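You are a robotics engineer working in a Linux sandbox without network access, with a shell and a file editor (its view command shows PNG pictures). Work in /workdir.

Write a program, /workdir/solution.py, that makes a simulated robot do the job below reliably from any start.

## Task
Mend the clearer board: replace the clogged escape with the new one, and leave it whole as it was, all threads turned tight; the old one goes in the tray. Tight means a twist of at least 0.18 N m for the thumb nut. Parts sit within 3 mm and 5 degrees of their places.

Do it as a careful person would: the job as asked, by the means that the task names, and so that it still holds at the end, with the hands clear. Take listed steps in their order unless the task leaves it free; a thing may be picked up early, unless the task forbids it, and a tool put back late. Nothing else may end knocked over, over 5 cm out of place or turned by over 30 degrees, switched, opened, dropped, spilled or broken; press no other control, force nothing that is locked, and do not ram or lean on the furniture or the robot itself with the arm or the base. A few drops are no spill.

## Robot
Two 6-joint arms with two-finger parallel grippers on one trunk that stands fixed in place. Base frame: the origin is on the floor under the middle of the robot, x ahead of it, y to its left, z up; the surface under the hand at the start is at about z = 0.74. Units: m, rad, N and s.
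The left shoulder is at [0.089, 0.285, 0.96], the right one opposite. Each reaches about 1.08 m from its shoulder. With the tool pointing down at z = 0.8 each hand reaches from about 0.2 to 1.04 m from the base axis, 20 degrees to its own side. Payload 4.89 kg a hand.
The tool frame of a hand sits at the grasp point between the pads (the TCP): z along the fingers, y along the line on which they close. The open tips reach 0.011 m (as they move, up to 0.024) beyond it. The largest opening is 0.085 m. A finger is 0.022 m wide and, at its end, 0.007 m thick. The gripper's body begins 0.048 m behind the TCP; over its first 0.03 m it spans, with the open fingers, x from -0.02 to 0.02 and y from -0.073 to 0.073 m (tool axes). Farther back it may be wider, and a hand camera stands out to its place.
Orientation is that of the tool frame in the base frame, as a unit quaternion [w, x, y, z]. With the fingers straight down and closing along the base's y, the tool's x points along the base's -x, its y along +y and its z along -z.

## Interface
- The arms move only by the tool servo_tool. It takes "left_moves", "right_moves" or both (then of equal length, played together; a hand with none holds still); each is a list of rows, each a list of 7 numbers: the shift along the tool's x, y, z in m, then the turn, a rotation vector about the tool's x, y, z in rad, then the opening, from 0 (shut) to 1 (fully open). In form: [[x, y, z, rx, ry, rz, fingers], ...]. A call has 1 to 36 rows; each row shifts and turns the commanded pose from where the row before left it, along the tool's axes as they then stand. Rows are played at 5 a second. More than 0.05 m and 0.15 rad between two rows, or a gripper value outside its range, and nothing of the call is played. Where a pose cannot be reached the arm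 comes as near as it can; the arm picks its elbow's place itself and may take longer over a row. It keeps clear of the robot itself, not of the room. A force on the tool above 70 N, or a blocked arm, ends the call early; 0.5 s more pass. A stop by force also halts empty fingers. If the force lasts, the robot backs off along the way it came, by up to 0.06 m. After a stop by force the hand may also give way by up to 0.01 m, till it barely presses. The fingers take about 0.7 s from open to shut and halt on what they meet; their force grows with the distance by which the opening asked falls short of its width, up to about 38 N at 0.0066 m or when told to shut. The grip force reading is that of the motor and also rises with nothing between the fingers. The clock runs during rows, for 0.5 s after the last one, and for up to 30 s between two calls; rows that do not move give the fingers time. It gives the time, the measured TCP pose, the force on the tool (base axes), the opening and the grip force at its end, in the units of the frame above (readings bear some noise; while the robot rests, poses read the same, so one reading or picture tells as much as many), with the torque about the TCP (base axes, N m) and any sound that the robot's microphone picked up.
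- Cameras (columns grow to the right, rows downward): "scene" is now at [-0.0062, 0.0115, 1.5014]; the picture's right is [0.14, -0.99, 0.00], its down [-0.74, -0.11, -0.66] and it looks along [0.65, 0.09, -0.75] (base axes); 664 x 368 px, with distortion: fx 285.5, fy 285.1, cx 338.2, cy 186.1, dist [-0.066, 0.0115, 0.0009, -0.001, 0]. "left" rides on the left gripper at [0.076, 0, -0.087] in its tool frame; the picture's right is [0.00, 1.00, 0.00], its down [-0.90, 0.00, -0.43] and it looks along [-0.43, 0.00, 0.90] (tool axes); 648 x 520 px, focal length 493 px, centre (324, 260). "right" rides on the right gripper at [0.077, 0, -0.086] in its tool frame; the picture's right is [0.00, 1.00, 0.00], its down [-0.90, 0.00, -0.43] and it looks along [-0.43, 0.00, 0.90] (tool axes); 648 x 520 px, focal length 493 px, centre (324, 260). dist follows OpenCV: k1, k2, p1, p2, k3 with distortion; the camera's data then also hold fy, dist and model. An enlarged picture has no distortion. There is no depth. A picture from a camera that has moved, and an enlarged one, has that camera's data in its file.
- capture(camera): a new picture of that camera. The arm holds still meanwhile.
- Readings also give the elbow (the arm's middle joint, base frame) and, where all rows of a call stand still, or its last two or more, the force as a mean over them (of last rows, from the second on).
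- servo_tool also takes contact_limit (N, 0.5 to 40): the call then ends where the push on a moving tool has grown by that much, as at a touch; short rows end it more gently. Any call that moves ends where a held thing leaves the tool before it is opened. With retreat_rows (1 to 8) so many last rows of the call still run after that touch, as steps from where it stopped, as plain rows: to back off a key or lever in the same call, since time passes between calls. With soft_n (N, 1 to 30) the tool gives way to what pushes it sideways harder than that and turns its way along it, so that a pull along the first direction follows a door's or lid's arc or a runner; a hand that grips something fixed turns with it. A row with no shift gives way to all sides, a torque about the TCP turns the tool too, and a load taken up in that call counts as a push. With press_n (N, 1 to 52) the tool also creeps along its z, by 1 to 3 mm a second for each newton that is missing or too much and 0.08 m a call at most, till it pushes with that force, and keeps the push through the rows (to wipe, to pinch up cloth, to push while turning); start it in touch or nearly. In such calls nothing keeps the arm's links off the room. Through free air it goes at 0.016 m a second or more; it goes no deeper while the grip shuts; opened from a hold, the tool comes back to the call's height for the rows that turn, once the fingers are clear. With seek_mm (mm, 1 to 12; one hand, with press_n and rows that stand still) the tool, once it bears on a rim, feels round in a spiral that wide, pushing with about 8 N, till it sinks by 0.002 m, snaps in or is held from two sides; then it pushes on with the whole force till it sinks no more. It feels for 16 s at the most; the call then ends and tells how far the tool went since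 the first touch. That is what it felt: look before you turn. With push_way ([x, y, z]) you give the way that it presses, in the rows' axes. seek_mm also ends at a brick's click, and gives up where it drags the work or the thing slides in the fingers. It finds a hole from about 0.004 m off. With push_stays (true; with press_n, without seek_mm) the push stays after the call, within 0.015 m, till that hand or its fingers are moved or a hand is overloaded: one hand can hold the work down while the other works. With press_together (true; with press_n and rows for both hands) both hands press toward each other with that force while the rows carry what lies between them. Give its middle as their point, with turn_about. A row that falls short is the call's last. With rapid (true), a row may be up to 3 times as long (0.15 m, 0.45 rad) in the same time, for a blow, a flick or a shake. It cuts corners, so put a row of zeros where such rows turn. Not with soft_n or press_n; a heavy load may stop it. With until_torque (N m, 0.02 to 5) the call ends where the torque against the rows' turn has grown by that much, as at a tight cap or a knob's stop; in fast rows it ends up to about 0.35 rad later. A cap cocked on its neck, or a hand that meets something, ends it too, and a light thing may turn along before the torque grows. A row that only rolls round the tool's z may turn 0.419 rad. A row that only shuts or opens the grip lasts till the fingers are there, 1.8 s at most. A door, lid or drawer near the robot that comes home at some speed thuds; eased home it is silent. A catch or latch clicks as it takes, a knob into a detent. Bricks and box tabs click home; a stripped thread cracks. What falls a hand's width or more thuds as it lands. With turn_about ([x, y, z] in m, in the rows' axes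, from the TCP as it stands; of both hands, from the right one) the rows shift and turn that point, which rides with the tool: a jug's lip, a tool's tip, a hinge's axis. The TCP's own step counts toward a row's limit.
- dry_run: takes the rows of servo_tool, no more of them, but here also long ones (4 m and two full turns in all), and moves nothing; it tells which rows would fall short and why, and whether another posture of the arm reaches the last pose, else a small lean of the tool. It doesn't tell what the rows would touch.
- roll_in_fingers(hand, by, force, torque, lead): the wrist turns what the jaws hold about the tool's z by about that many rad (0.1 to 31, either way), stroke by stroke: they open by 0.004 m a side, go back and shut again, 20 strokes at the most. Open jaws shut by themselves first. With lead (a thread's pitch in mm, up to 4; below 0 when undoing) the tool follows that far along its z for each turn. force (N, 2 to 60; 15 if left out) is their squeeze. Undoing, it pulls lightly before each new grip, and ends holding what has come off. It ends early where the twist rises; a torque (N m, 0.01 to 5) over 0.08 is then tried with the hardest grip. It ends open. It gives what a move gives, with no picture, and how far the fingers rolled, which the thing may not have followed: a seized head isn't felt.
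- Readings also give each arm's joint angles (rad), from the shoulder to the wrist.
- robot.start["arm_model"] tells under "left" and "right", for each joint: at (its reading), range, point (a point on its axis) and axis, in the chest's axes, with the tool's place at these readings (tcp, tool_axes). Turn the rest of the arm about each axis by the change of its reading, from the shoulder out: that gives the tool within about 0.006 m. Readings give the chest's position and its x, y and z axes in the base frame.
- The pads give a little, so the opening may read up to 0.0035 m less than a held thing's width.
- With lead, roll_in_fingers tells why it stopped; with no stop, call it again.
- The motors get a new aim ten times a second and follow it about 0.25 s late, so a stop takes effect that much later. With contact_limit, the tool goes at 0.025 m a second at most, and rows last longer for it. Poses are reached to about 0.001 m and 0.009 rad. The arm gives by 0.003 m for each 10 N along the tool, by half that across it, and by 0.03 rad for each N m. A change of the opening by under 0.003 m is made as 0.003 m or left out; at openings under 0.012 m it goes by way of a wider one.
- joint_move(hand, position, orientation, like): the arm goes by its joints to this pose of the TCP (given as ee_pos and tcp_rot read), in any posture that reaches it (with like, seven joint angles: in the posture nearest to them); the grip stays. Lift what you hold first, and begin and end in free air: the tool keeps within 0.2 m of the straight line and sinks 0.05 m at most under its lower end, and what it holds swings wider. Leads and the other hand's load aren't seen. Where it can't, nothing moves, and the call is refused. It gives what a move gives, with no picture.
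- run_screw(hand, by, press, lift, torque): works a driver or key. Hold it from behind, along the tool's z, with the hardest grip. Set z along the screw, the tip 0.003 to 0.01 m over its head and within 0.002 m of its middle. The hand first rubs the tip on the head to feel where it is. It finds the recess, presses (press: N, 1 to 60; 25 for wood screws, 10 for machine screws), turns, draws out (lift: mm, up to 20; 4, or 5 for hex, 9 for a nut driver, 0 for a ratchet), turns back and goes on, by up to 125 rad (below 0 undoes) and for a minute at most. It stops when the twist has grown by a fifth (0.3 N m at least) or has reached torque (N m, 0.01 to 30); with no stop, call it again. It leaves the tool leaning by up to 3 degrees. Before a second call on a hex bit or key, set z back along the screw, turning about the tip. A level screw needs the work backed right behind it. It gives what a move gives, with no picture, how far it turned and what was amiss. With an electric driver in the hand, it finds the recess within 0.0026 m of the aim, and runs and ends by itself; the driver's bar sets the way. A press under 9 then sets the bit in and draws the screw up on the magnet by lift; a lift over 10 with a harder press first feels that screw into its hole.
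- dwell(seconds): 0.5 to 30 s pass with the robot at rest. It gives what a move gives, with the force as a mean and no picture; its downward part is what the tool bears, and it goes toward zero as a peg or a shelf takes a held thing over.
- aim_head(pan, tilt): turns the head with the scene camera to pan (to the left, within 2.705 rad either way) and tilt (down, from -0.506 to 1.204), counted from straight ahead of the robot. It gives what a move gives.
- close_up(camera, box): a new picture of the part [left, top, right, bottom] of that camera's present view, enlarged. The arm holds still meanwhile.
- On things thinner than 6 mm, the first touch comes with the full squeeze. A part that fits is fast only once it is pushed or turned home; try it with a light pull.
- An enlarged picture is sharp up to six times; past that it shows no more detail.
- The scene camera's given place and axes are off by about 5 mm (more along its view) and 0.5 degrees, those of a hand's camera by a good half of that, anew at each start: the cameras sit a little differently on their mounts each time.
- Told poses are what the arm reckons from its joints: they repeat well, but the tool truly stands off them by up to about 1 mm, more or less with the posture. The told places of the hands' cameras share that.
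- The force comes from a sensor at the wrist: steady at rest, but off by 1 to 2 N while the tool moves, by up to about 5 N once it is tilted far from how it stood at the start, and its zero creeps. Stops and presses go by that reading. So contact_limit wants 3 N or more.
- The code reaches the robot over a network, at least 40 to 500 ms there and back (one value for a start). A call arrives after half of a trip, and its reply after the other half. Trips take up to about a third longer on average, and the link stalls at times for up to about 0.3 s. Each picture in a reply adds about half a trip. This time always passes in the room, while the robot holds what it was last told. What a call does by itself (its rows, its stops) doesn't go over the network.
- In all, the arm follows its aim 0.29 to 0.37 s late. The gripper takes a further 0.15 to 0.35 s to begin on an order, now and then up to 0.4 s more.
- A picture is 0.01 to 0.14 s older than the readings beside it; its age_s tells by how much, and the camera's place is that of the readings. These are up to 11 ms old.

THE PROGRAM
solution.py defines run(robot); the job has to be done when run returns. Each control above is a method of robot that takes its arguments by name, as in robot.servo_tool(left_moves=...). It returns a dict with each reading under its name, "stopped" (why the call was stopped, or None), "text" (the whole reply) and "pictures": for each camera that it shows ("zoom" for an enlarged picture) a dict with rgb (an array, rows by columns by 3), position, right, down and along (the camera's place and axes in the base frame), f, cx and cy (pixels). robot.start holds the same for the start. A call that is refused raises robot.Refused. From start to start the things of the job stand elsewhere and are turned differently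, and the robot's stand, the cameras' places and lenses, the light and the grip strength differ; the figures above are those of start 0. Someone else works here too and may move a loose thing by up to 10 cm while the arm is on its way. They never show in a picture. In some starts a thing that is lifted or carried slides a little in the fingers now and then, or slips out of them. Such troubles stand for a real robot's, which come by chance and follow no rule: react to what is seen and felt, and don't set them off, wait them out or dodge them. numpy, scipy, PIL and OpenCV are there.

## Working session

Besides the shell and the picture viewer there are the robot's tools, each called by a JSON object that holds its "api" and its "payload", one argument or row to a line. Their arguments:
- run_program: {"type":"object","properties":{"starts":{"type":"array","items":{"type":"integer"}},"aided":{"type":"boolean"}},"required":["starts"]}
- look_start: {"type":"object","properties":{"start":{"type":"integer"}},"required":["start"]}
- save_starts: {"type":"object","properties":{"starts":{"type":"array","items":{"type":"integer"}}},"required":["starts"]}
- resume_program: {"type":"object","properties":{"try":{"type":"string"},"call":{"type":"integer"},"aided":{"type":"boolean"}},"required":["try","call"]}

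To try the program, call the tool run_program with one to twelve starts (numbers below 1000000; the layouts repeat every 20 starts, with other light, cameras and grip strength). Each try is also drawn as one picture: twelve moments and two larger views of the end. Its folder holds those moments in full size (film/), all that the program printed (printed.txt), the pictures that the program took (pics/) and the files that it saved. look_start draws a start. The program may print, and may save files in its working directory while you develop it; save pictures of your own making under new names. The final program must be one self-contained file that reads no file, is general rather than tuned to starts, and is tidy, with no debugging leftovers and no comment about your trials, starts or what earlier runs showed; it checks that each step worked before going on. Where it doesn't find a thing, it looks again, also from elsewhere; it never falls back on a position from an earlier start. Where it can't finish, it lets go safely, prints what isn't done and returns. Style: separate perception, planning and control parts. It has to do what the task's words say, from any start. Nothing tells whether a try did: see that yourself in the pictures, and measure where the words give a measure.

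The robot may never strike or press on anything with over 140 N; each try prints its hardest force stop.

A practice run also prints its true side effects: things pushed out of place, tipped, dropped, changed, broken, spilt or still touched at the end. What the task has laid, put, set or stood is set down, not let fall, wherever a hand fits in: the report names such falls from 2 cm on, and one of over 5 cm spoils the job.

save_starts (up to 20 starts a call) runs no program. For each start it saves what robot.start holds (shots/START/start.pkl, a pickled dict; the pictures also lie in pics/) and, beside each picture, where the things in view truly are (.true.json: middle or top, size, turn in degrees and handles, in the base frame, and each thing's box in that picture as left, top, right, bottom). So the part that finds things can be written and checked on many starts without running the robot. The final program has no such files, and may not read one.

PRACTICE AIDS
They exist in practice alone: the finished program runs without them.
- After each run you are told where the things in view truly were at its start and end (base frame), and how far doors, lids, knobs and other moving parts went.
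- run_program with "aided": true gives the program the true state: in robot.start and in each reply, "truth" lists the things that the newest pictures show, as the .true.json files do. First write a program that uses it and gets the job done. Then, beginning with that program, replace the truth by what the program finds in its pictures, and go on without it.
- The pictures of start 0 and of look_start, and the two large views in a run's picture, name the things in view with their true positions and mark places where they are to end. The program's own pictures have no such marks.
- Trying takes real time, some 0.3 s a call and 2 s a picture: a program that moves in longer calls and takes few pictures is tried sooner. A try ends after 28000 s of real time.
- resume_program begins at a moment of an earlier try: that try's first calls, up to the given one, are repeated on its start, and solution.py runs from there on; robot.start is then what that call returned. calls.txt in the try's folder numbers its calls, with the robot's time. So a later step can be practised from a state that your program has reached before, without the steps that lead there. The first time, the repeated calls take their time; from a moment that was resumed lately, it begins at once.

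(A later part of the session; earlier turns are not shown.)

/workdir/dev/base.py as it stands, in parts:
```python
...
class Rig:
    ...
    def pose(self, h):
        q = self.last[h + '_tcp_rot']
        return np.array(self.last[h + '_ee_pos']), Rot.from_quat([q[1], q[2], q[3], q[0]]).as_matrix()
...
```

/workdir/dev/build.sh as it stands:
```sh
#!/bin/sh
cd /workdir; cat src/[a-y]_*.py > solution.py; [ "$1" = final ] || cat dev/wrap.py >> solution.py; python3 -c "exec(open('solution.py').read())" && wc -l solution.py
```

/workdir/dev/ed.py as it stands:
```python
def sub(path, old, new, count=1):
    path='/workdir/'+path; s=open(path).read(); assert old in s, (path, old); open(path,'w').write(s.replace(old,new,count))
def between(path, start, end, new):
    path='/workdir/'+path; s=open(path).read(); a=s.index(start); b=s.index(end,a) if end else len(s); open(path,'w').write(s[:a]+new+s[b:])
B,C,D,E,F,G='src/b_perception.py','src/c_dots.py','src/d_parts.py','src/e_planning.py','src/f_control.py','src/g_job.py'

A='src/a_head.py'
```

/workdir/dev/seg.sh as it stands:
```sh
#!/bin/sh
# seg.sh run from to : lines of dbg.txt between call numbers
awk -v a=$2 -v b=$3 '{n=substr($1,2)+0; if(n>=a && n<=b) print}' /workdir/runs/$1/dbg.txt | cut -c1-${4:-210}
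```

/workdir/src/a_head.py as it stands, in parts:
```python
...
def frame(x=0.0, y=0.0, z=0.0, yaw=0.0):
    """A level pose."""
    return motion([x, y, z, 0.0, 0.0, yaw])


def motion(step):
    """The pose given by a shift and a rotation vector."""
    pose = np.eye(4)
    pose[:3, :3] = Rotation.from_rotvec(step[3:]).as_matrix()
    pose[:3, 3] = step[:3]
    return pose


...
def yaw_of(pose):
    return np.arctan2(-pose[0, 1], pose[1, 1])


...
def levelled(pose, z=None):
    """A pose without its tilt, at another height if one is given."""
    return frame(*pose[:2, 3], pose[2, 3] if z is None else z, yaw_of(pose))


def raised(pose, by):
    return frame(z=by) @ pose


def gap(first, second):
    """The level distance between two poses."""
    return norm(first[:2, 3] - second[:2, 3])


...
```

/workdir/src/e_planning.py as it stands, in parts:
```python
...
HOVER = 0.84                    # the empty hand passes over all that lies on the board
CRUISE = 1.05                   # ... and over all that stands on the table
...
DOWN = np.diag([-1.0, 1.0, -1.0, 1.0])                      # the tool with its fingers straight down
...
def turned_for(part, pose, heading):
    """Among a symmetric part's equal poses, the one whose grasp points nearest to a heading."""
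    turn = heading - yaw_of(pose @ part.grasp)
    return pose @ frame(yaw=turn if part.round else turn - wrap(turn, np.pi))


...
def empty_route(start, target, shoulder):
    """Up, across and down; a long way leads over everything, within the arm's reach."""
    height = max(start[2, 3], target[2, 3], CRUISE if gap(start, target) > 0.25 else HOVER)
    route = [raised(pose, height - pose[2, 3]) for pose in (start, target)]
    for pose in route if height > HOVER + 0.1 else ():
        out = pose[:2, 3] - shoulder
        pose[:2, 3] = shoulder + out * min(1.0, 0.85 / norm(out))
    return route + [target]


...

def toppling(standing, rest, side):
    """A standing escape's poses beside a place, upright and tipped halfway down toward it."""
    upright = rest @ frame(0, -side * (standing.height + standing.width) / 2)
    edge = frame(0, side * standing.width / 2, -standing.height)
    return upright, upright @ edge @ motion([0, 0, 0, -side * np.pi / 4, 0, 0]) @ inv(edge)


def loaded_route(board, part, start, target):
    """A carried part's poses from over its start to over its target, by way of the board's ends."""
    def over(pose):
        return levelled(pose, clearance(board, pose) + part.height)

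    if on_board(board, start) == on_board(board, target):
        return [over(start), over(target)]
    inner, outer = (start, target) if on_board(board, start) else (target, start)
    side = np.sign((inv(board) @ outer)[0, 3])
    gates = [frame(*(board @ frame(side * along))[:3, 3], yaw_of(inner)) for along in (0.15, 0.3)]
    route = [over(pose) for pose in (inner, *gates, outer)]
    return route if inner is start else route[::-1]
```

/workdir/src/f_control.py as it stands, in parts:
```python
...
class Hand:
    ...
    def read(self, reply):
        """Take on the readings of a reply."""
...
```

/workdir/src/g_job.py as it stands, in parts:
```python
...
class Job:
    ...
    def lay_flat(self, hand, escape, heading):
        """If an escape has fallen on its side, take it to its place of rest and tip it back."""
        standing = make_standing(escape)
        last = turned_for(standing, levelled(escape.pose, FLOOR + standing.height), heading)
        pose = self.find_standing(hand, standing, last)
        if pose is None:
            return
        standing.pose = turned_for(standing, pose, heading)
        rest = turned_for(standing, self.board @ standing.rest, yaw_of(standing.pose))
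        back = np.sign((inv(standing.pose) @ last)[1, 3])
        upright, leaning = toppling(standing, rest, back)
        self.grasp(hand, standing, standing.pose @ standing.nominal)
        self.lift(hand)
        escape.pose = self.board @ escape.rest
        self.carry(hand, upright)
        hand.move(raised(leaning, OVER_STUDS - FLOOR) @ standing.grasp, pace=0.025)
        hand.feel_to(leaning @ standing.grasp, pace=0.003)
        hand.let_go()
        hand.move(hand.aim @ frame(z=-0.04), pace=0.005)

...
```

```bash
cd /workdir; python3 - <<'E'
exec(open('dev/ed.py').read())
sub(E,'''    """Up, across and down; a long way leads over everything, within the arm's reach."""
    height = max(start[2, 3], target[2, 3], CRUISE if gap(start, target) > 0.25 else HOVER)
    route = [raised(pose, height - pose[2, 3]) for pose in (start, target)]
''','''    """Up, across and down, with the tool plumb; a long way leads over everything, within the arm's reach."""
    height = max(start[2, 3], target[2, 3], CRUISE if gap(start, target) > 0.25 else HOVER)
    route = [levelled(pose, height) @ DOWN for pose in (start, target)]
''')
between(E,'def toppling(','def loaded_route(','''def toppling(board, standing, side):
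    """A standing escape's poses beside its place of rest, upright and tipped halfway over to one side.

    That side is turned toward the robot, as the arm would not reach to lean the hand away.
    """
    rest = board @ standing.rest @ frame(yaw=0.0 if side > 0 else np.pi)
    upright = rest @ frame(0, -side * (standing.height + standing.width) / 2)
    edge = frame(0, side * standing.width / 2, -standing.height)
    return upright, upright @ edge @ motion([0, 0, 0, -side * np.pi / 4, 0, 0]) @ inv(edge)


''')
sub(G,'''        rest = turned_for(standing, self.board @ standing.rest, yaw_of(standing.pose))
        back = np.sign((inv(standing.pose) @ last)[1, 3])
        upright, leaning = toppling(standing, rest, back)
''','''        back = np.sign((inv(standing.pose) @ last)[1, 3])
        upright, leaning = toppling(self.board, standing, back)
''')
E
awk 'length>110{print FILENAME": "FNR": "length}' src/*.py; dev/build.sh; grep -n "travel(\|empty_route(" src/*.py | cut -c1-150; dev/seg.sh 036_start8 318 334 200 | grep "TRUE\|grasp\|sight"
```

```text
1797 solution.py
src/e_planning.py:145:def empty_route(start, target, shoulder):
src/f_control.py:153:    def travel(self, target, exact=True):
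src/f_control.py:154:        self.move(*empty_route(self.aim, target, self.shoulder), exact=exact)
src/f_control.py:158:            self.glide(empty_route(self.aim, self.home, self.shoulder))
src/f_control.py:172:        self.travel(raised(target, 0.02))
src/g_job.py:142:            hand.travel(viewpoint(levelled(spot, FLOOR), 0.14 + thing.edges.radius, 0.0), exact=False)
src/g_job.py:152:        hand.travel(viewpoint(expected, height, heading), exact=False)
src/g_job.py:173:            hand.travel(viewpoint(last, 0.16, facing), exact=False)
src/g_job.py:186:            hand.travel(viewpoint(levelled(spot, last[2, 3]), height, self.ahead, 0.05), exact=False)
src/g_job.py:201:            hand.travel(viewpoint(place, 0.085, heading, aside), exact=False)
[324]    TRUE [('clogged', 0.464, -0.017, 0.762, -104.0, 0)]
[324]   sight board 1 (538.7 78.6 764.0 | 76.3 tilt 0.0) -> (538.4 78.4 764.0 | 76.3 tilt 0.0) [[0.92, 0.79, 0.77]]
[327]   sight tray 1 (637.6 -283.6 772.0 | 16.7 tilt 0.0) -> (637.7 -284.2 772.0 | 16.5 tilt 0.0) [[0.95, 0.95, 0.95]]
[329]   sight clogged escape 45 (468.7 -17.8 788.0 | 76.3 tilt 6.9) -> (462.1 -16.4 770.0 | 75.8 tilt 0.1) [[0.87, 0.87, 0.87]]
[333] grasp ('clogged escape', 'in board', '(-110.2 51.7 16.0 | -0.5 tilt 0.1)', array([25.33, -0.16,  0.19]))
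```

```bash
cd /workdir && ls && cat dev/cfg.json && wc -l src/*.py solution.py && cat dev/build.sh && cat dev/falls.sh && ls runs | tail -8
```

```text
dev
final_v3.py
final_v4.py
final_v5.py
pics
runs
shots
solution.py
src
src_v1
src_v2
src_v3
src_v5
start0
{"mode":"falls","n":[0,3,2],"wide":0.0005,"turn":0.01,"attempts":5,"spots":1,"ways":[[[0,0.0025],[0,0.0035]],[[0,-0.0025],[0,-0.0035]]]}
   109 src/a_head.py
   272 src/b_perception.py
   106 src/c_dots.py
    93 src/d_parts.py
   259 src/e_planning.py
   236 src/f_control.py
   574 src/g_job.py
  1797 solution.py
  3446 total
#!/bin/sh
cd /workdir; cat src/[a-y]_*.py > solution.py; [ "$1" = final ] || cat dev/wrap.py >> solution.py; python3 -c "exec(open('solution.py').read())" && wc -l solution.py
#!/bin/sh
for r in "$@"; do echo "== $r"; awk '/# fall/{f=$0; sub(/.*# fall /,"",f); want=1} want&&/TRUE/{ if (match($0,/\(.(new esc|clogged|perfora)[^)]*\)/)) {print $1, f, substr($0,RSTART,RLENGTH); want=0}} /Setback/{print "      ",$1,substr($0,index($0,"Setback")+9,50)}' runs/$r/dbg.txt | cut -c1-120; done
035_start1
035_start14
035_start3
035_start6
036_start11
036_start14
036_start19
036_start8
```

```bash
cd /workdir && cat src/g_job.py
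```

```text
# ------------------------------------------------------------------- the job

ATTEMPTS = 10
TIGHT = 0.24        # N m; the least twist that counts as tight, a margin over the 0.18 asked for
FIRM = 0.3          # N m; the twist that is aimed at


class Job:
    """The steps of the repair."""

    def __init__(self, robot):
        self.head = Head(robot)
        self.left, self.right = Hand(robot, "left"), Hand(robot, "right")
        self.rim = Thing("board", BOARD_EDGES, 0.7, [], FRAME_TOP - TABLE)
        self.tray = Thing("tray", TRAY_EDGES, 0.7, TRAY_BLOCKS, TRAY_RIM - TABLE)
        self.old, self.new = make_escape("clogged escape", 0.45), make_escape("new escape", 0.55)
        self.cover = make_cover()
        self.nuts = [Nut("left nut", 0.06), Nut("right nut", -0.06)]
        self.parts = [self.old, self.new, self.cover, *self.nuts]
        self.board = None
        self.snags = []     # where a part lay, and a block for what the fingers met beside it

    def steps(self):
        """What is to be done, in its order: a name, the hand, and one attempt at it."""
        left, right = self.left, self.right
        return [("gauging the right hand's camera", right, lambda: self.calibrate(right)),
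                ("gauging the left hand's camera", left, lambda: self.calibrate(left)),
                ("undoing the left nut", left, lambda: self.take_off_nut(left, self.nuts[0])),
                ("undoing the right nut", left, lambda: self.take_off_nut(left, self.nuts[1])),
                ("taking off the cover", left, lambda: self.take_off_cover(left)),
                ("putting the clogged escape in the tray", right, lambda: self.scrap_old(right)),
                ("fitting the new escape", left, lambda: self.fit(left, self.new, FLOOR)),
                ("fitting the cover", left, lambda: self.fit(left, self.cover, FLOOR + self.new.height)),
                ("tightening the left nut", left, lambda: self.fit_nut(left, 0)),
                ("tightening the right nut", left, lambda: self.fit_nut(left, 1))]

    @property
    def ahead(self):
        """The heading across the board, away from the robot."""
        return yaw_of(self.board) - np.pi / 2

    def helper_of(self, hand):
        return self.right if hand is self.left else self.left

    def persist(self, hand, action):
        """Do something until it has worked, tidying up and looking again after each setback."""
        for attempt in range(ATTEMPTS):
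            self.helper_of(hand).go_home()
            try:
                if attempt:
                    self.free_hand(hand)
                    self.find_board(hand)
                return action()
            except Setback as setback:
                print("Setback:", setback)
        raise Unfinished("there were too many setbacks")

    # ---- finding

    def survey(self):
        """Find the board, the new escape and the tray roughly, with the hands out of the way."""
        for hand in (self.left, self.right):
            hand.go_home()
        rim = self.head.search(self.rim)
        if rim is None:
            raise Unfinished("the board is nowhere to be seen")
        self.board = board_like(rim)
        self.old.pose = levelled(self.board, FLOOR + self.old.height)
        for nut, stud in zip(self.nuts, studs_of(self.board)):
            nut.pose = levelled(stud, COVER_TOP + nut.height)
        for thing in (self.new, self.tray):
            thing.pose = self.scan_for(thing)

    def scan_for(self, thing):
        """Where the head sees a thing apart from its twin; the tray and the new escape lie off the board."""
        twin = self.twin_of(thing)

        def allowed(points):
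            barred = within(self.board, points, 0.24, 0.125) & (thing in (self.tray, self.new))
            if twin is not None and twin.pose is not None:
                barred |= within(twin.pose, points, 0.05, 0.02)
            return ~barred

        return self.head.search(thing, allowed)

    def place_board(self, pose):
        """Take on a new measure of the board; what lies on it has moved along."""
        shift = board_like(pose) @ inv(self.board)
        for part in self.parts:
            if part.pose is not None and on_board(self.board, part.pose):
                part.pose = shift @ part.pose
        self.board = board_like(pose)

    def find_board(self, hand):
        """Measure the board anew by its frame."""
        self.rim.pose = levelled(self.board, FRAME_TOP)
        self.place_board(self.locate(hand, self.rim, self.ahead, 0.28))

    def find_seated_cover(self, hand, height):
        """Measure the board anew by the cover that sits on its studs."""
        self.cover.pose = levelled(self.board, COVER_TOP)
        self.place_board(self.locate(hand, self.cover, self.ahead, height))
        self.cover.pose = levelled(self.board, COVER_TOP)

    def calibrate(self, hand):
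        """Learn how a hand's camera sits, from the perforations of the fixed cover."""
        self.find_seated_cover(hand, 0.15)
        cover, tools, views = levelled(self.board, COVER_TOP), [], []
        for pose in calibration_poses(cover, self.ahead):
            hand.move(pose, exact=False)
            tools.append(hand.pose)
            views.append(hand.look())
        sightings = [(view, *dots) for view in views if (dots := cover_dots(view, cover)) is not None]
        if len(sightings) < 6:
            raise Setback("the cover's perforations do not show")
        mount, cover, misfit = fit_mount(sightings, cover)
        if misfit > 1.0:
            raise Setback("the views of the cover disagree")
        hand.adjust(mount, fit_offset(tools, views), COVER_TOP - cover[2, 3])
        self.place_board(cover)
        hand.brass = nut_tint(views, [nut.pose for nut in self.nuts])

    def locate(self, hand, thing, heading, height):
        """Bring the hand over a flat thing and tell its pose as seen from there."""
        for expected in self.guesses(hand, thing):
            for _ in range(3):
                pose = None if expected is None else self.inspect(hand, thing, expected, heading, height)
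                if pose is None:
                    break
                turn = wrap(yaw_of(pose) - yaw_of(expected), np.pi)
                if norm(pose[:3, 3] - expected[:3, 3]) < 0.02 and abs(turn) < 0.3:
                    thing.pose, thing.fallen = pose, False
                    return pose
                expected = pose
        raise Setback(f"the {thing.name} is nowhere to be seen")

    def guesses(self, hand, thing):
        """Where a thing may be: at its last place, or where it shows from higher up or to the head."""
        yield thing.pose
        last = self.board if thing.pose is None else thing.pose
        for number, spot in enumerate(search_spots(self.board, last)):
            hand.travel(viewpoint(levelled(spot, FLOOR), 0.14 + thing.edges.radius, 0.0), exact=False)
            yield self.spot(hand.look(), thing, thing.stances(spot, thing.fallen and not number), 0.12, FREE)
            if number == 0:
                hand.go_home()
                yield self.scan_for(thing)

    def inspect(self, hand, thing, expected, heading, height):
        """Look for a thing from close above a place."""
        if isinstance(thing, Part):
            heading = yaw_of(turned_for(thing, expected, heading) @ thing.nominal)
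        hand.travel(viewpoint(expected, height, heading), exact=False)
        view = hand.look()
        pose = None if thing.fallen else self.spot(view, thing, [expected], 0.03, LYING)
        if pose is None:
            pose = self.spot(view, thing, thing.stances(expected, leaning=True), 0.06, FREE)
        return pose

    def twin_of(self, thing):
        """The other part that looks like this one, if there is one."""
        return next((part for part in self.parts if part is not thing and part.edges is thing.edges), None)

    def spot(self, view, thing, planes, reach, free):
        """A thing's pose in a view, apart from its twin, or None."""
        twin = self.twin_of(thing)
        allowed = None if twin is None or twin.pose is None else lambda points: apart(view, points, twin.pose)
        free = free if isinstance(thing, Part) else LYING
        return sight(view, thing, planes, reach, free=free, allowed=allowed)

    def find_standing(self, hand, standing, last):
        """The pose of an escape that stands on its side on the board, near its last one, or None."""
        for facing in (yaw_of(last), self.ahead):
            hand.travel(viewpoint(last, 0.16, facing), exact=False)
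            pose = sight(hand.look(), standing, [last, raised(last, self.cover.height)], 0.1,
                         allowed=lambda points: within(self.board, points, 0.15, 0.07))
            if pose is not None:
                return pose
        return None

    def find_nut(self, hand, nut):
        """Look round for a nut's tint, and measure where it is and how it is tilted."""
        twin = raised(self.twin_of(nut).pose, -HEAD_HEIGHT / 2)
        last = raised(nut.pose, -HEAD_HEIGHT / 2)
        for number, spot in enumerate([last] + search_spots(self.board, last)):
            height = 0.16 if number else 0.085
            hand.travel(viewpoint(levelled(spot, last[2, 3]), height, self.ahead, 0.05), exact=False)
            view = hand.look()
            places = [place for place in nut_places(view, hand.brass, last)
                      if apart(view, place[:3, 3], twin) and within(self.board, place[:3, 3], 0.4, 0.2)]
            for place in places[:3]:
                found = self.inspect_nut(hand, place, self.ahead + (0, 0.8, -0.8)[number % 3])
                if found is not None and gap(found[0], twin) > 0.012:
                    nut.pose, nut.tilt = found
                    return
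        raise Setback(f"the {nut.name} is nowhere to be seen")

    def inspect_nut(self, hand, place, heading):
        """Look for a nut at a place from two sides."""
        views = []
        for aside in (0.05, -0.05):
            hand.travel(viewpoint(place, 0.085, heading, aside), exact=False)
            views.append(hand.look(place[:3, 3], 0.035))
        return nut_between(views, hand.brass, place)

    def find_studs(self, hand, target, which=(0, 1)):
        """Measure the board anew by its studs, looking past the held part."""
        part = hand.load
        tool = levelled(target, OVER_STUDS + part.height) @ part.grasp
        axes = frame(yaw=yaw_of(tool))[:3, :2]
        studs = studs_of(self.board)
        for index in which:
            ahead = (studs[index] - tool)[:3, 3] @ axes[:, 0]
            hand.move(frame(*axes @ np.add(part.sight_line, [ahead, 0])) @ tool, pace=0.025)
            seen = find_circle(hand.look(studs[index][:3, 3], 0.016), STUD_EDGES, studs[index], 0.009)
            if seen is None:
                raise Setback("a stud is not where the board was last seen")
            shift = frame(*(seen - studs[index])[:2, 3])
            for moved in (0, 1) if index == which[0] else (index,):
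                studs[moved] = shift @ studs[moved]
        if abs(gap(*studs) - STUD_SPAN) > 0.001:
            raise Setback("the studs were not seen at their true distance")
        self.place_board(board_from(*studs))

    def check_grasp(self, hand):
        """Measure how the held part sits in the fingers."""
        part = hand.load
        expected = hand.pose @ inv(part.grasp)
        if part.round:
            pose = find_circle(hand.look(expected[:3, 3], 0.016), BORE_EDGES, expected, 0.003)
            if pose is None or gap(pose, expected) > 0.0015:
                raise Setback(f"the {part.name} has slid in the fingers")
        else:
            guesses = [lean for up in (0, -0.005, 0.005, -0.01) for lean in leanings(raised(expected, up))]
            pose = sight(hand.look(), part, guesses, 0.015, 0.1, FREE)
            if pose is None:
                raise Setback(f"the {part.name} is not seen in the fingers")
        part.grasp = inv(pose) @ hand.pose

    # ---- handling

    def blocks_round(self, part):
        """All that is known to stand where it may keep the fingers from a part."""
        others = [(thing.pose, thing.blocks) for thing in (self.tray, *self.parts)
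                  if thing is not part and thing.pose is not None]
        return [*[(pose @ top, *halves) for pose, blocks in [(self.board, BOARD_BLOCKS), *others]
                  for top, *halves in blocks],
                *[block for pose, block in self.snags if gap(pose, part.pose) < 0.005]]

    def reach_round(self, hand, part, goal):
        """Put the open fingers round a part, with the tool at a goal."""
        hand.set_fingers(part.opening)
        hand.move(drawn_up(goal, 0.03))
        if hand.feel_to(goal, pace=0.004) and hand.pose[2, 3] > goal[2, 3] + 0.004:
            block = hand.pose @ frame(z=0.015) @ DOWN, 0.005, hand.opening / 2 + 0.01
            self.snags.append((part.pose, block))
            raise Setback(f"the fingers met something beside the {part.name}")
        self.snags.clear()

    def grasp(self, hand, part, goal):
        self.reach_round(hand, part, goal)
        hand.close_on(part)
        part.grasp = inv(part.pose) @ hand.pose

    def pick(self, hand, part, heading):
        """Take an escape or the cover up, and see how it sits in the fingers."""
        hand.set_fingers(max(hand.opening, part.width + part.play))
        try:
            part.pose = turned_for(part, self.locate(hand, part, heading, 0.08), heading)
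        except Setback:
            if part.fallen and part is not self.cover:
                self.lay_flat(hand, part, heading)
            raise
        self.grasp(hand, part, flat_grasp(part, self.blocks_round(part)))
        self.lift(hand)
        if part.grasp_error > 0.007:
            raise Setback(f"the {part.name} was hemmed in, and has to be taken anew from a free place")
        try:
            self.check_grasp(hand)
        except Setback:
            hand.put_down()
            raise

    def lay_flat(self, hand, escape, heading):
        """If an escape has fallen on its side, take it to its place of rest and tip it back."""
        standing = make_standing(escape)
        last = turned_for(standing, levelled(escape.pose, FLOOR + standing.height), heading)
        pose = self.find_standing(hand, standing, last)
        if pose is None:
            return
        standing.pose = turned_for(standing, pose, heading)
        back = np.sign((inv(standing.pose) @ last)[1, 3])
        upright, leaning = toppling(self.board, standing, back)
        self.grasp(hand, standing, standing.pose @ standing.nominal)
        self.lift(hand)
        escape.pose = self.board @ escape.rest
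        self.carry(hand, upright)
        hand.move(raised(leaning, OVER_STUDS - FLOOR) @ standing.grasp, pace=0.025)
        hand.feel_to(leaning @ standing.grasp, pace=0.003)
        hand.let_go()
        hand.move(hand.aim @ frame(z=-0.04), pace=0.005)

    def pick_nut(self, hand, nut):
        """Take a nut up: undo it if it is on a stud, and stand it up first if it has tipped over."""
        hand.set_fingers(max(hand.opening, nut.width + 0.014))
        self.find_seated_cover(hand, 0.08)
        for _ in range(8):
            self.find_nut(hand, nut)
            stand = self.board @ STAND
            yaw = yaw_of(nut.pose if nut.on_side else stand)
            if nut.tilt < 0.3 and any(gap(nut.pose, stud) < 0.004 for stud in studs_of(self.board)):
                self.unscrew(hand, nut)
            elif not nut.upright and gap(nut.pose, stand) < 0.02 and abs(wrap(yaw - yaw_of(stand))) < 0.35:
                self.turn_up(hand, nut, yaw)
                continue
            else:
                nut.pose = frame(*nut.pose[:3, 3], yaw)
                self.grasp(hand, nut, nut_grasp(nut, self.blocks_round(nut), self.ahead))
            self.lift(hand)
            if nut.upright and nut.grasp_error < 0.003:
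                return
            backward = abs(wrap(yaw_of(stand @ nut.grasp) - self.ahead)) > 2.2
            self.set_down(hand, stand @ frame(yaw=np.pi * backward))
        raise Setback(f"the {nut.name} cannot be stood up")

    def turn_up(self, hand, nut, yaw):
        """Take a tipped nut with the hand leaning, swing the hand over, and set the nut down again."""
        before, after = righting(nut, yaw)
        self.grasp(hand, nut, before)
        hand.move(raised(before, 0.015), raised(after, 0.015))
        hand.feel_to(raised(after, -0.003), pace=0.0015)
        hand.let_go()
        hand.rise(0.04)

    def lift(self, hand):
        """Raise the held part until it is clear, unless it is held fast."""
        part, start = hand.load, hand.aim
        pose = hand.pose @ inv(part.grasp)
        rise = clearance(self.board, pose) + part.height - pose[2, 3]
        if rise > 0.001 and hand.feel_to(raised(start, rise), limit=5.0, pace=0.005):
            hand.feel_to(start, limit=15.0)
            self.release(hand)
            raise Setback(f"the {part.name} is held fast")

    def carry(self, hand, target):
        """Bring the held part over a place."""
        part = hand.load
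        for pose in loaded_route(self.board, part, hand.aim @ inv(part.grasp), target):
            hand.move(pose @ part.grasp, pace=0.025)

    def lower(self, hand, target):
        """Lower the held part toward a pose until it bears."""
        goal = target @ hand.load.grasp
        hand.move(raised(goal, hand.aim[2, 3] - goal[2, 3]))
        hand.feel_to(raised(goal, -0.008), pace=0.0015)

    def bears_at(self, hand, target):
        """Whether the lowered part has come to bear at a pose's height, even if it slid on the way."""
        def there():
            return abs((hand.pose @ inv(hand.load.grasp) - target)[2, 3]) < 0.002

        if not there():
            self.check_grasp(hand)
        return there()

    def release(self, hand):
        hand.load.pose = hand.pose @ inv(hand.load.grasp)
        hand.let_go()
        hand.rise(0.03)

    def set_down(self, hand, target):
        part = hand.load
        self.carry(hand, target)
        self.lower(hand, target)
        self.release(hand)
        part.pose = levelled(part.pose, target[2, 3])

    def lay_aside(self, hand):
        """Set the held part down at its place of rest on the board's floor."""
        part = hand.load
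        heading = self.ahead - (hand.sign * np.pi / 2 if part.edges is ESCAPE_EDGES else 0)
        self.set_down(hand, turned_for(part, self.board @ part.rest, heading))

    def free_hand(self, hand):
        """After a setback: let go of a nut that is on its thread, and set anything else down."""
        if hand.load is None:
            return
        if hand.load.threaded:
            self.release(hand)
        elif hand.load.round and tilt_of(hand.aim) > 0.4:
            hand.put_down()
        else:
            self.lift(hand)
            self.lay_aside(hand)

    def hold_board(self, hand):
        """Have the other hand hold the board down, which would turn along with a tight nut."""
        self.helper_of(hand).press(raised(self.board @ CORNER, TIPS) @ DOWN, 20.0)

    # ---- taking apart

    def take_off_nut(self, hand, nut):
        self.pick_nut(hand, nut)
        self.lay_aside(hand)

    def unscrew(self, hand, nut):
        """Undo a nut stroke by stroke, until it comes away."""
        nut.pose, nut.tilt = turned_for(nut, nut.pose, self.ahead), 0.0
        self.reach_round(hand, nut, nut.pose @ nut.nominal)
        self.hold_board(hand)
        for _ in range(14):
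            self.regrip(hand, nut, -hand.SWING)
            self.turn_nut(hand, 2 * hand.SWING)
            if not self.held_by_thread(hand):
                return
        raise Unfinished(f"the {nut.name} does not come off")

    def regrip(self, hand, nut, wound):
        """Take a fresh hold of a nut on its thread, with the wrist at that angle."""
        if hand.load is not None:
            hand.let_go()
        hand.wind(wound, (nut.pose @ nut.nominal)[2, 3])
        nut.threaded = True
        hand.close_on(nut)

    def turn_nut(self, hand, angle, **options):
        """Turn the held nut along its thread. Tells whether that was cut short."""
        nut, before = hand.load, hand.wound
        stopped = hand.roll(angle, LEAD, **options)
        underside = nut.pose[2, 3] - nut.height + LEAD * (hand.wound - before)
        nut.pose = levelled(nut.pose, np.clip(underside, COVER_TOP, THREAD_START) + nut.height)
        return stopped

    def held_by_thread(self, hand):
        """Pull lightly at the held nut; if it is fast, come back."""
        hand.load.threaded = False
        for steps in (1, 2, 3):
            hand.nudge(0.002)
            if hand.pull > 3.0:
                hand.load.threaded = True
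                hand.nudge(-0.002 * steps)
                return True
        return False

    def take_off_cover(self, hand):
        self.pick(hand, self.cover, self.ahead)
        self.lay_aside(hand)

    def scrap_old(self, hand):
        """Set the clogged escape down in the tray, and see that it lies there."""
        old = self.old
        hand.set_fingers(FULL)
        if on_board(self.board, old.pose):
            self.find_tray(hand)
        elif self.scrapped(hand):
            return
        self.pick(hand, old, self.ahead + np.pi / 2)
        target = turned_for(old, levelled(self.tray.pose, TRAY_FLOOR + old.height), np.pi / 4)
        self.carry(hand, target)
        self.check_grasp(hand)
        self.lower(hand, target)
        if not self.bears_at(hand, target):
            raise Setback("the tray's floor was not felt")
        self.release(hand)
        if not self.scrapped(hand):
            raise Setback(f"the {old.name} does not lie in the tray")

    def scrapped(self, hand):
        """Whether the clogged escape is seen to lie in the tray."""
        self.locate(hand, self.old, np.pi / 4, 0.1)
        self.find_tray(hand)
        return in_tray(self.tray.pose, self.old.pose)

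    def find_tray(self, hand):
        yaw = 0.0 if self.tray.pose is None else yaw_of(self.tray.pose)
        self.locate(hand, self.tray, wrap(yaw + np.pi / 4, np.pi) + np.pi / 4, 0.18)

    # ---- putting together

    def fit(self, hand, part, underside):
        """Slide the new escape or the cover down over both studs."""
        lengthwise = part is self.new

        def seat():
            heading = self.ahead - lengthwise * np.pi / 2
            return turned_for(part, levelled(self.board, underside + part.height), heading)

        self.pick(hand, part, -np.pi / 4 if lengthwise else self.ahead)
        self.carry(hand, seat())
        for _ in range(3):
            self.find_studs(hand, seat())
            self.check_grasp(hand)
            self.lower(hand, seat())
            if self.bears_at(hand, seat()):
                break
            self.lift(hand)
        else:
            raise Setback(f"the {part.name} does not slide over the studs")
        self.release(hand)
        if gap(self.locate(hand, part, hand.heading, 0.08), self.board) > 0.003:
            raise Setback(f"the {part.name} does not sit in its place")

    def fit_nut(self, hand, index):
        """Start a nut on its stud and turn it tight."""
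        nut = self.nuts[index]

        def over_stud():
            pose = raised(studs_of(self.board)[index], nut.height)
            return turned_for(nut, pose, min(hand.SWING - 0.15 - hand.bearing, 2.9))

        self.pick_nut(hand, nut)
        self.carry(hand, over_stud())
        for _ in range(3):
            self.find_studs(hand, over_stud(), [index])
            self.check_grasp(hand)
            self.lower(hand, over_stud())
            hand.roll(-hand.SWING - hand.wound, pace=0.3, press_n=4)
            if self.held_by_thread(hand):
                break
            self.lift(hand)
        else:
            raise Setback(f"the {nut.name} does not take the thread")
        nut.pose = levelled(over_stud(), THREAD_START + nut.height - 0.001)
        self.run_down(hand, nut)
        self.release(hand)

    def run_down(self, hand, nut):
        """Turn a started nut, stroke by stroke, until it bears on the cover and is tight."""
        self.regrip(hand, nut, hand.SWING)
        self.hold_board(hand)
        for _ in range(16):
            stopped = self.turn_nut(hand, -hand.SWING - hand.wound, pace=0.3, until_torque=0.1)
            self.regrip(hand, nut, hand.SWING)
            twist = self.tighten(hand) if stopped else 0.0
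            if twist > TIGHT:
                if nut.pose[2, 3] > COVER_TOP + nut.height + 0.0015:
                    raise Setback(f"the {nut.name} jams on its thread")
                print(f"The {nut.name} is tight, at {twist:.2f} N m.")
                return
        raise Setback(f"the {nut.name} does not get tight")

    def tighten(self, hand):
        """Turn on in small steps until the nut is firm. Tells the greatest twist that two readings showed."""
        twists = [0.0]
        for _ in range(24):
            self.turn_nut(hand, -0.06)
            twists = sorted([*twists, hand.twist])
            if twists[-2] > FIRM:
                break
        return twists[-2]

    def withdraw(self):
        """Set down whatever is still held, and take the hands clear."""
        for hand in (self.left, self.right):
            try:
                self.free_hand(hand)
            except Setback:
                if hand.load is not None:
                    hand.put_down()
            hand.go_home()


def run(robot):
    """Do the job; where that fails, tell what is left undone."""
    job = Job(robot)
    steps = job.steps()
    try:
        job.survey()
        while steps:
            print(steps[0][0])
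            job.persist(*steps[0][1:])
            steps.pop(0)
    except (Unfinished, Setback, robot.Refused) as trouble:
        print(f"Stopped, as {trouble}. Not done: {', '.join(step[0] for step in steps)}.")
    job.withdraw()
```

```bash
cd /workdir && cat src/e_planning.py
```

```text
# ------------------------------------------------------------------ planning

OVER_STUDS = STUD_TOP + 0.009   # the underside of a carried part: just clear, so that it cannot fall far
OVER_RIMS = TRAY_RIM + 0.008
HOVER = 0.84                    # the empty hand passes over all that lies on the board
CRUISE = 1.05                   # ... and over all that stands on the table
SURFACES = (FLOOR, COVER_TOP, TABLE, STUD_TOP - 0.003, FRAME_TOP, TABLE + 0.006)    # what a part may lie on
DOWN = np.diag([-1.0, 1.0, -1.0, 1.0])                      # the tool with its fingers straight down
CORNER = frame(-0.22, 0.105, FRAME_TOP - FLOOR, -0.55)      # where on its frame the board is held down
STAND = frame(0.165, 0.05, NUT_HEIGHT)                      # where on the board a tipped nut is stood up
LEAN = np.pi / 3                                            # how far the hand leans for that


def studs_of(board):
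    """The tips of the left and the right stud."""
    return [board @ frame(along, 0, STUD_TOP - FLOOR) for along in (STUD_SPAN / 2, -STUD_SPAN / 2)]


def walls(half_length, half_width, half_thickness, top):
    """Four walls round a middle. A block is the pose of a top face, its half length and its half width."""
    return [block for side in (1, -1)
            for block in ((frame(side * half_length, 0, top), half_thickness, half_width),
                          (frame(0, side * half_width, top), half_length + half_thickness, half_thickness))]


BOARD_BLOCKS = [(frame(), 0.23, 0.115), *walls(0.22, 0.105, 0.01, FRAME_TOP - FLOOR),
                *[(stud, 0.003, 0.003) for stud in studs_of(frame())]]
TRAY_BLOCKS = [(frame(z=TRAY_FLOOR - TRAY_RIM), 0.114, 0.059), *walls(0.114, 0.059, 0.002, 0.0)]
ESCAPE_BLOCKS = [(frame(), 0.085, 0.026)]
COVER_BLOCKS = [*ESCAPE_BLOCKS, (frame(z=HANDLE_TOP - COVER_TOP), 0.006, 0.024)]
NUT_BLOCKS = [(frame(), NUT_RADIUS, NUT_RADIUS)]


def proppings(pose, height):
    """Poses of an escape or the cover that has tipped off a stud and has its lowest corner on the floor."""
    leans = [(roll, 0, slide) for roll in (0.45, -0.45, 0.7, -0.7) for slide in (0.005, 0.02)]
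    leans += [(roll, pitch, 0.005) for roll in (0, 0.3, -0.3) for pitch in (0.22, -0.22)]
    poses = [motion([0, -np.sign(roll) * slide, 0, roll, pitch, 0]) for roll, pitch, slide in leans]
    return [levelled(pose, FLOOR + np.abs(lean[2, :3]) @ [0.085, 0.026, height]) @ lean for lean in poses]


class Thing:
    """Something to be found: its edges, how much of them must show, its bulk, and where it was last seen."""

    def __init__(self, name, edges, support, blocks, height):
        self.name, self.edges, self.support, self.blocks, self.height = name, edges, support, blocks, height
        self.round = not edges.period
        self.pose = None
        self.fallen = False

    def stances(self, pose, leaning):
        """The planes to look for it on, where it is not known how it lies."""
        return [levelled(pose, TABLE + self.height)]


class Part(Thing):
    """A thing to be handled, with the way to grasp it and its place of rest on the board."""

    def __init__(self, name, edges, support, blocks, height, width, play, squeeze, grasp, rest, sight_line):
        super().__init__(name, edges, support, blocks, height)
        self.width = self.least_width = width
        self.play, self.squeeze = play, squeeze     # the open fingers' room; the opening that holds it
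        self.nominal = self.grasp = grasp @ DOWN    # the tool's pose in the part's frame
        self.rest = raised(rest, height)            # its pose in the board's frame when laid aside
        self.sight_line = sight_line                # how far ahead and aside it is held to show a stud
        self.threaded = False

    @property
    def opening(self):
        """How far the fingers open for it; where it leans steeply, its low side leaves them little room."""
        return self.width + (0.006 if abs((self.pose @ self.nominal)[2, 1]) > 0.4 else self.play)

    @property
    def grasp_error(self):
        """How far from the proper place the fingers hold it."""
        return norm((self.grasp - self.nominal)[:3, 3])

    def stances(self, pose, leaning):
        level = [levelled(pose, surface + self.height) for surface in SURFACES]
        if not leaning:
            return level
        return [lean for plane in level for lean in leanings(plane)] + proppings(pose, self.height) + [pose]


class Nut(Part):
    """A thumb nut. Its pose is always upright; tilt tells how far it is really tipped toward x."""

    def __init__(self, name, along):
        super().__init__(name, NUT_EDGES, 0.5, NUT_BLOCKS, NUT_HEIGHT, width=0.0255, play=0.008, squeeze=0.0,
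                         grasp=frame(z=0.012), rest=frame(along, -0.062), sight_line=(0.03, 0.045))
        self.least_width = NUT_HEIGHT
        self.tilt = 0.0

    @property
    def upright(self):
        return self.tilt < 0.15

    @property
    def on_side(self):
        return np.sin(self.tilt) > 0.15


def make_escape(name, support):
    return Part(name, ESCAPE_EDGES, support, ESCAPE_BLOCKS, 0.016, width=0.052, play=0.014, squeeze=0.047,
                grasp=frame(z=0.007), rest=frame(-0.11, 0.045), sight_line=(0.01, 0))


def make_standing(escape):
    """An escape that stands on one of its long walls. Its frame then lies on the other."""
    return Part(escape.name, WALL_EDGES, 0.65, [], escape.width, width=escape.height, play=0.014,
                squeeze=0.012, grasp=frame(z=0.007), rest=levelled(escape.rest, 0.0), sight_line=None)


def make_cover():
    return Part("cover", COVER_EDGES, 0.7, COVER_BLOCKS, 0.002, width=0.012, play=0.014, squeeze=0.0,
                grasp=frame(z=0.027, yaw=np.pi / 2), rest=frame(0.11, 0.06), sight_line=(0.035, 0))


def turned_for(part, pose, heading):
    """Among a symmetric part's equal poses, the one whose grasp points nearest to a heading."""
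    turn = heading - yaw_of(pose @ part.grasp)
    return pose @ frame(yaw=turn if part.round else turn - wrap(turn, np.pi))


def viewpoint(target, height, heading, aside=0.0):
    """The tool's pose that shows a target clear of the fingers."""
    return frame(*target[:3, 3], heading) @ frame(0.045 - 0.36 * height, aside, height) @ DOWN


def search_spots(board, last):
    """Places to look from above: the last known one, then the nearest along the table."""
    spots = [frame(x, y) @ board for x in (-0.08, 0.08) for y in np.arange(-3, 4) * 0.15]
    return [last] + sorted(spots, key=lambda spot: gap(spot, last))[:7]


def calibration_poses(cover, heading):
    """Views of the cover that shift, turn and lean enough to tell how a camera is mounted."""
    middle = frame(*cover[:3, 3], heading)
    steps = ([0, 0.06, 0.15, 0, 0, 0], [0, -0.06, 0.15, 0, 0, 0], [0, 0, 0.08, 0, 0, 1.2],
             [0, 0, 0.08, 0, 0, -1.2], [0, -0.027, 0.075, 0.35, 0, 0], [0, 0.027, 0.075, -0.35, 0, 0],
             [-0.027, 0, 0.075, 0, -0.35, 0], [0.02, 0, 0.06, 0, 0, 0])
    return [middle @ motion(step) @ DOWN for step in steps]


def empty_route(start, target, shoulder):
    """Up, across and down, with the tool plumb; a long way leads over everything, within the arm's reach."""
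    height = max(start[2, 3], target[2, 3], CRUISE if gap(start, target) > 0.25 else HOVER)
    route = [levelled(pose, height) @ DOWN for pose in (start, target)]
    for pose in route if height > HOVER + 0.1 else ():
        out = pose[:2, 3] - shoulder
        pose[:2, 3] = shoulder + out * min(1.0, 0.85 / norm(out))
    return route + [target]


def board_from(left_stud, right_stud):
    """The board's pose: the middle of its floor, with x toward the left stud."""
    a, b = left_stud[:2, 3], right_stud[:2, 3]
    return frame(*(a + b) / 2, FLOOR, np.arctan2(*(a - b)[::-1]))


def board_like(pose):
    """The board's pose from that of something that lies along it, about its middle."""
    return frame(*pose[:2, 3], FLOOR, np.pi / 2 + wrap(yaw_of(pose) - np.pi / 2, np.pi))


def within(pose, points, half_length, half_width):
    """Which points lie over a rectangle round a pose."""
    return np.all(np.abs(apply(inv(pose), points)[..., :2]) < [half_length, half_width], axis=-1)


def on_board(board, pose):
    return within(board, pose[:3, 3], 0.21, 0.095)


def in_tray(tray, escape):
    """Whether an escape lies within the tray's walls and under its rim."""
    corners = apply(escape, [[x, y, 0] for x in (0.085, -0.085) for y in (0.026, -0.026)])
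    return within(tray, corners, 0.112, 0.057).all() and corners[:, 2].max() < TRAY_RIM - 0.005


def clearance(board, pose):
    """How high the underside of a carried part passes over a place."""
    return OVER_STUDS if on_board(board, pose) else OVER_RIMS


def depth_in(blocks, points):
    """How far the deepest of some points lies under the table's top or that of a block."""
    depths = [-apply(inv(top), points)[within(top, points, *halves), 2] for top, *halves in blocks]
    return np.concatenate([TABLE - points[:, 2], *depths]).max()


def drawn_up(tool, by):
    """A pose of the tool raised by so much, within the plane between its fingers."""
    way = [0, 0, 1] - tool[2, 1] * tool[:3, 1]
    return frame(*way * by / way[2]) @ tool


def clearest(part, tools, blocks, slack):
    """Of some poses of the tool round a part, the first that clears all blocks with the least raising."""
    reach = TIPS - 0.013 * (part.width / FULL) ** 3 + 0.0015
    fingers = np.array([(x, side * (part.opening / 2 + out), reach - 2 * max(out - 0.008, 0))
                        for x in np.linspace(-1, 1, 7) * (0.01 + part.play / 4)
                        for out in np.linspace(-0.002, 0.025, 12) for side in (1, -1)])
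    rises = [max(depth_in(blocks, apply(tool, fingers)), 0.0) for tool in tools]
    return next(drawn_up(tool, rise) for tool, rise in zip(tools, rises) if rise < min(rises) + slack)


def flat_grasp(part, blocks):
    """The tool's pose round the cover's handle or an escape, which is taken nearer an end if hemmed in."""
    shifts = (0, 0.025, -0.025, 0.045, -0.045) if part.edges is ESCAPE_EDGES else (0,)
    return clearest(part, [part.pose @ frame(shift) @ part.nominal for shift in shifts], blocks, 0.003)


def nut_grasp(nut, blocks, heading):
    """The tool's pose round a loose nut: where the fingers get deepest, as near a heading as may be."""
    height = nut.pose[2, 3] - NUT_HEIGHT + head_middle(nut.tilt) - 0.007 + TIPS
    turns = sorted(np.arange(-6, 6) * np.pi / 12, key=abs)
    if nut.on_side:
        turns = [wrap(yaw_of(nut.pose) + turn - heading, np.pi) for turn in turns[:1] + turns[::-1]]
    tools = [frame(*nut.pose[:2, 3], height, heading + turn) @ frame(shift) @ DOWN
             for shift in (0, 0.004, -0.004, 0.008, -0.008) for turn in turns]
    return clearest(nut, tools, blocks, 0.0005)


def righting(nut, yaw):
    """The tool's poses round a tipped nut, before and after turning it up by a right angle at most."""
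    tilt = max(nut.tilt - np.pi / 2, 0.0)
    before, after = (frame(*nut.pose[:2, 3], FLOOR + head_middle(angle), yaw) for angle in (nut.tilt, tilt))
    inward = 0.0035     # how far behind the tips the nut's middle lies; their corners just clear the floor
    across = (head_middle(nut.tilt) - 0.001 - inward * np.cos(LEAN)) / np.sin(LEAN) - 0.011
    tool = DOWN @ frame(-across, 0, inward - TIPS)
    return before @ pitched(LEAN) @ tool, after @ pitched(LEAN - nut.tilt + tilt) @ tool


def toppling(board, standing, side):
    """A standing escape's poses beside its place of rest, upright and tipped halfway over to one side.

    That side is turned toward the robot, as the arm would not reach to lean the hand away.
    """
    rest = board @ standing.rest @ frame(yaw=0.0 if side > 0 else np.pi)
    upright = rest @ frame(0, -side * (standing.height + standing.width) / 2)
    edge = frame(0, side * standing.width / 2, -standing.height)
    return upright, upright @ edge @ motion([0, 0, 0, -side * np.pi / 4, 0, 0]) @ inv(edge)


def loaded_route(board, part, start, target):
    """A carried part's poses from over its start to over its target, by way of the board's ends."""
    def over(pose):
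        return levelled(pose, clearance(board, pose) + part.height)

    if on_board(board, start) == on_board(board, target):
        return [over(start), over(target)]
    inner, outer = (start, target) if on_board(board, start) else (target, start)
    side = np.sign((inv(board) @ outer)[0, 3])
    gates = [frame(*(board @ frame(side * along))[:3, 3], yaw_of(inner)) for along in (0.15, 0.3)]
    route = [over(pose) for pose in (inner, *gates, outer)]
    return route if inner is start else route[::-1]
```

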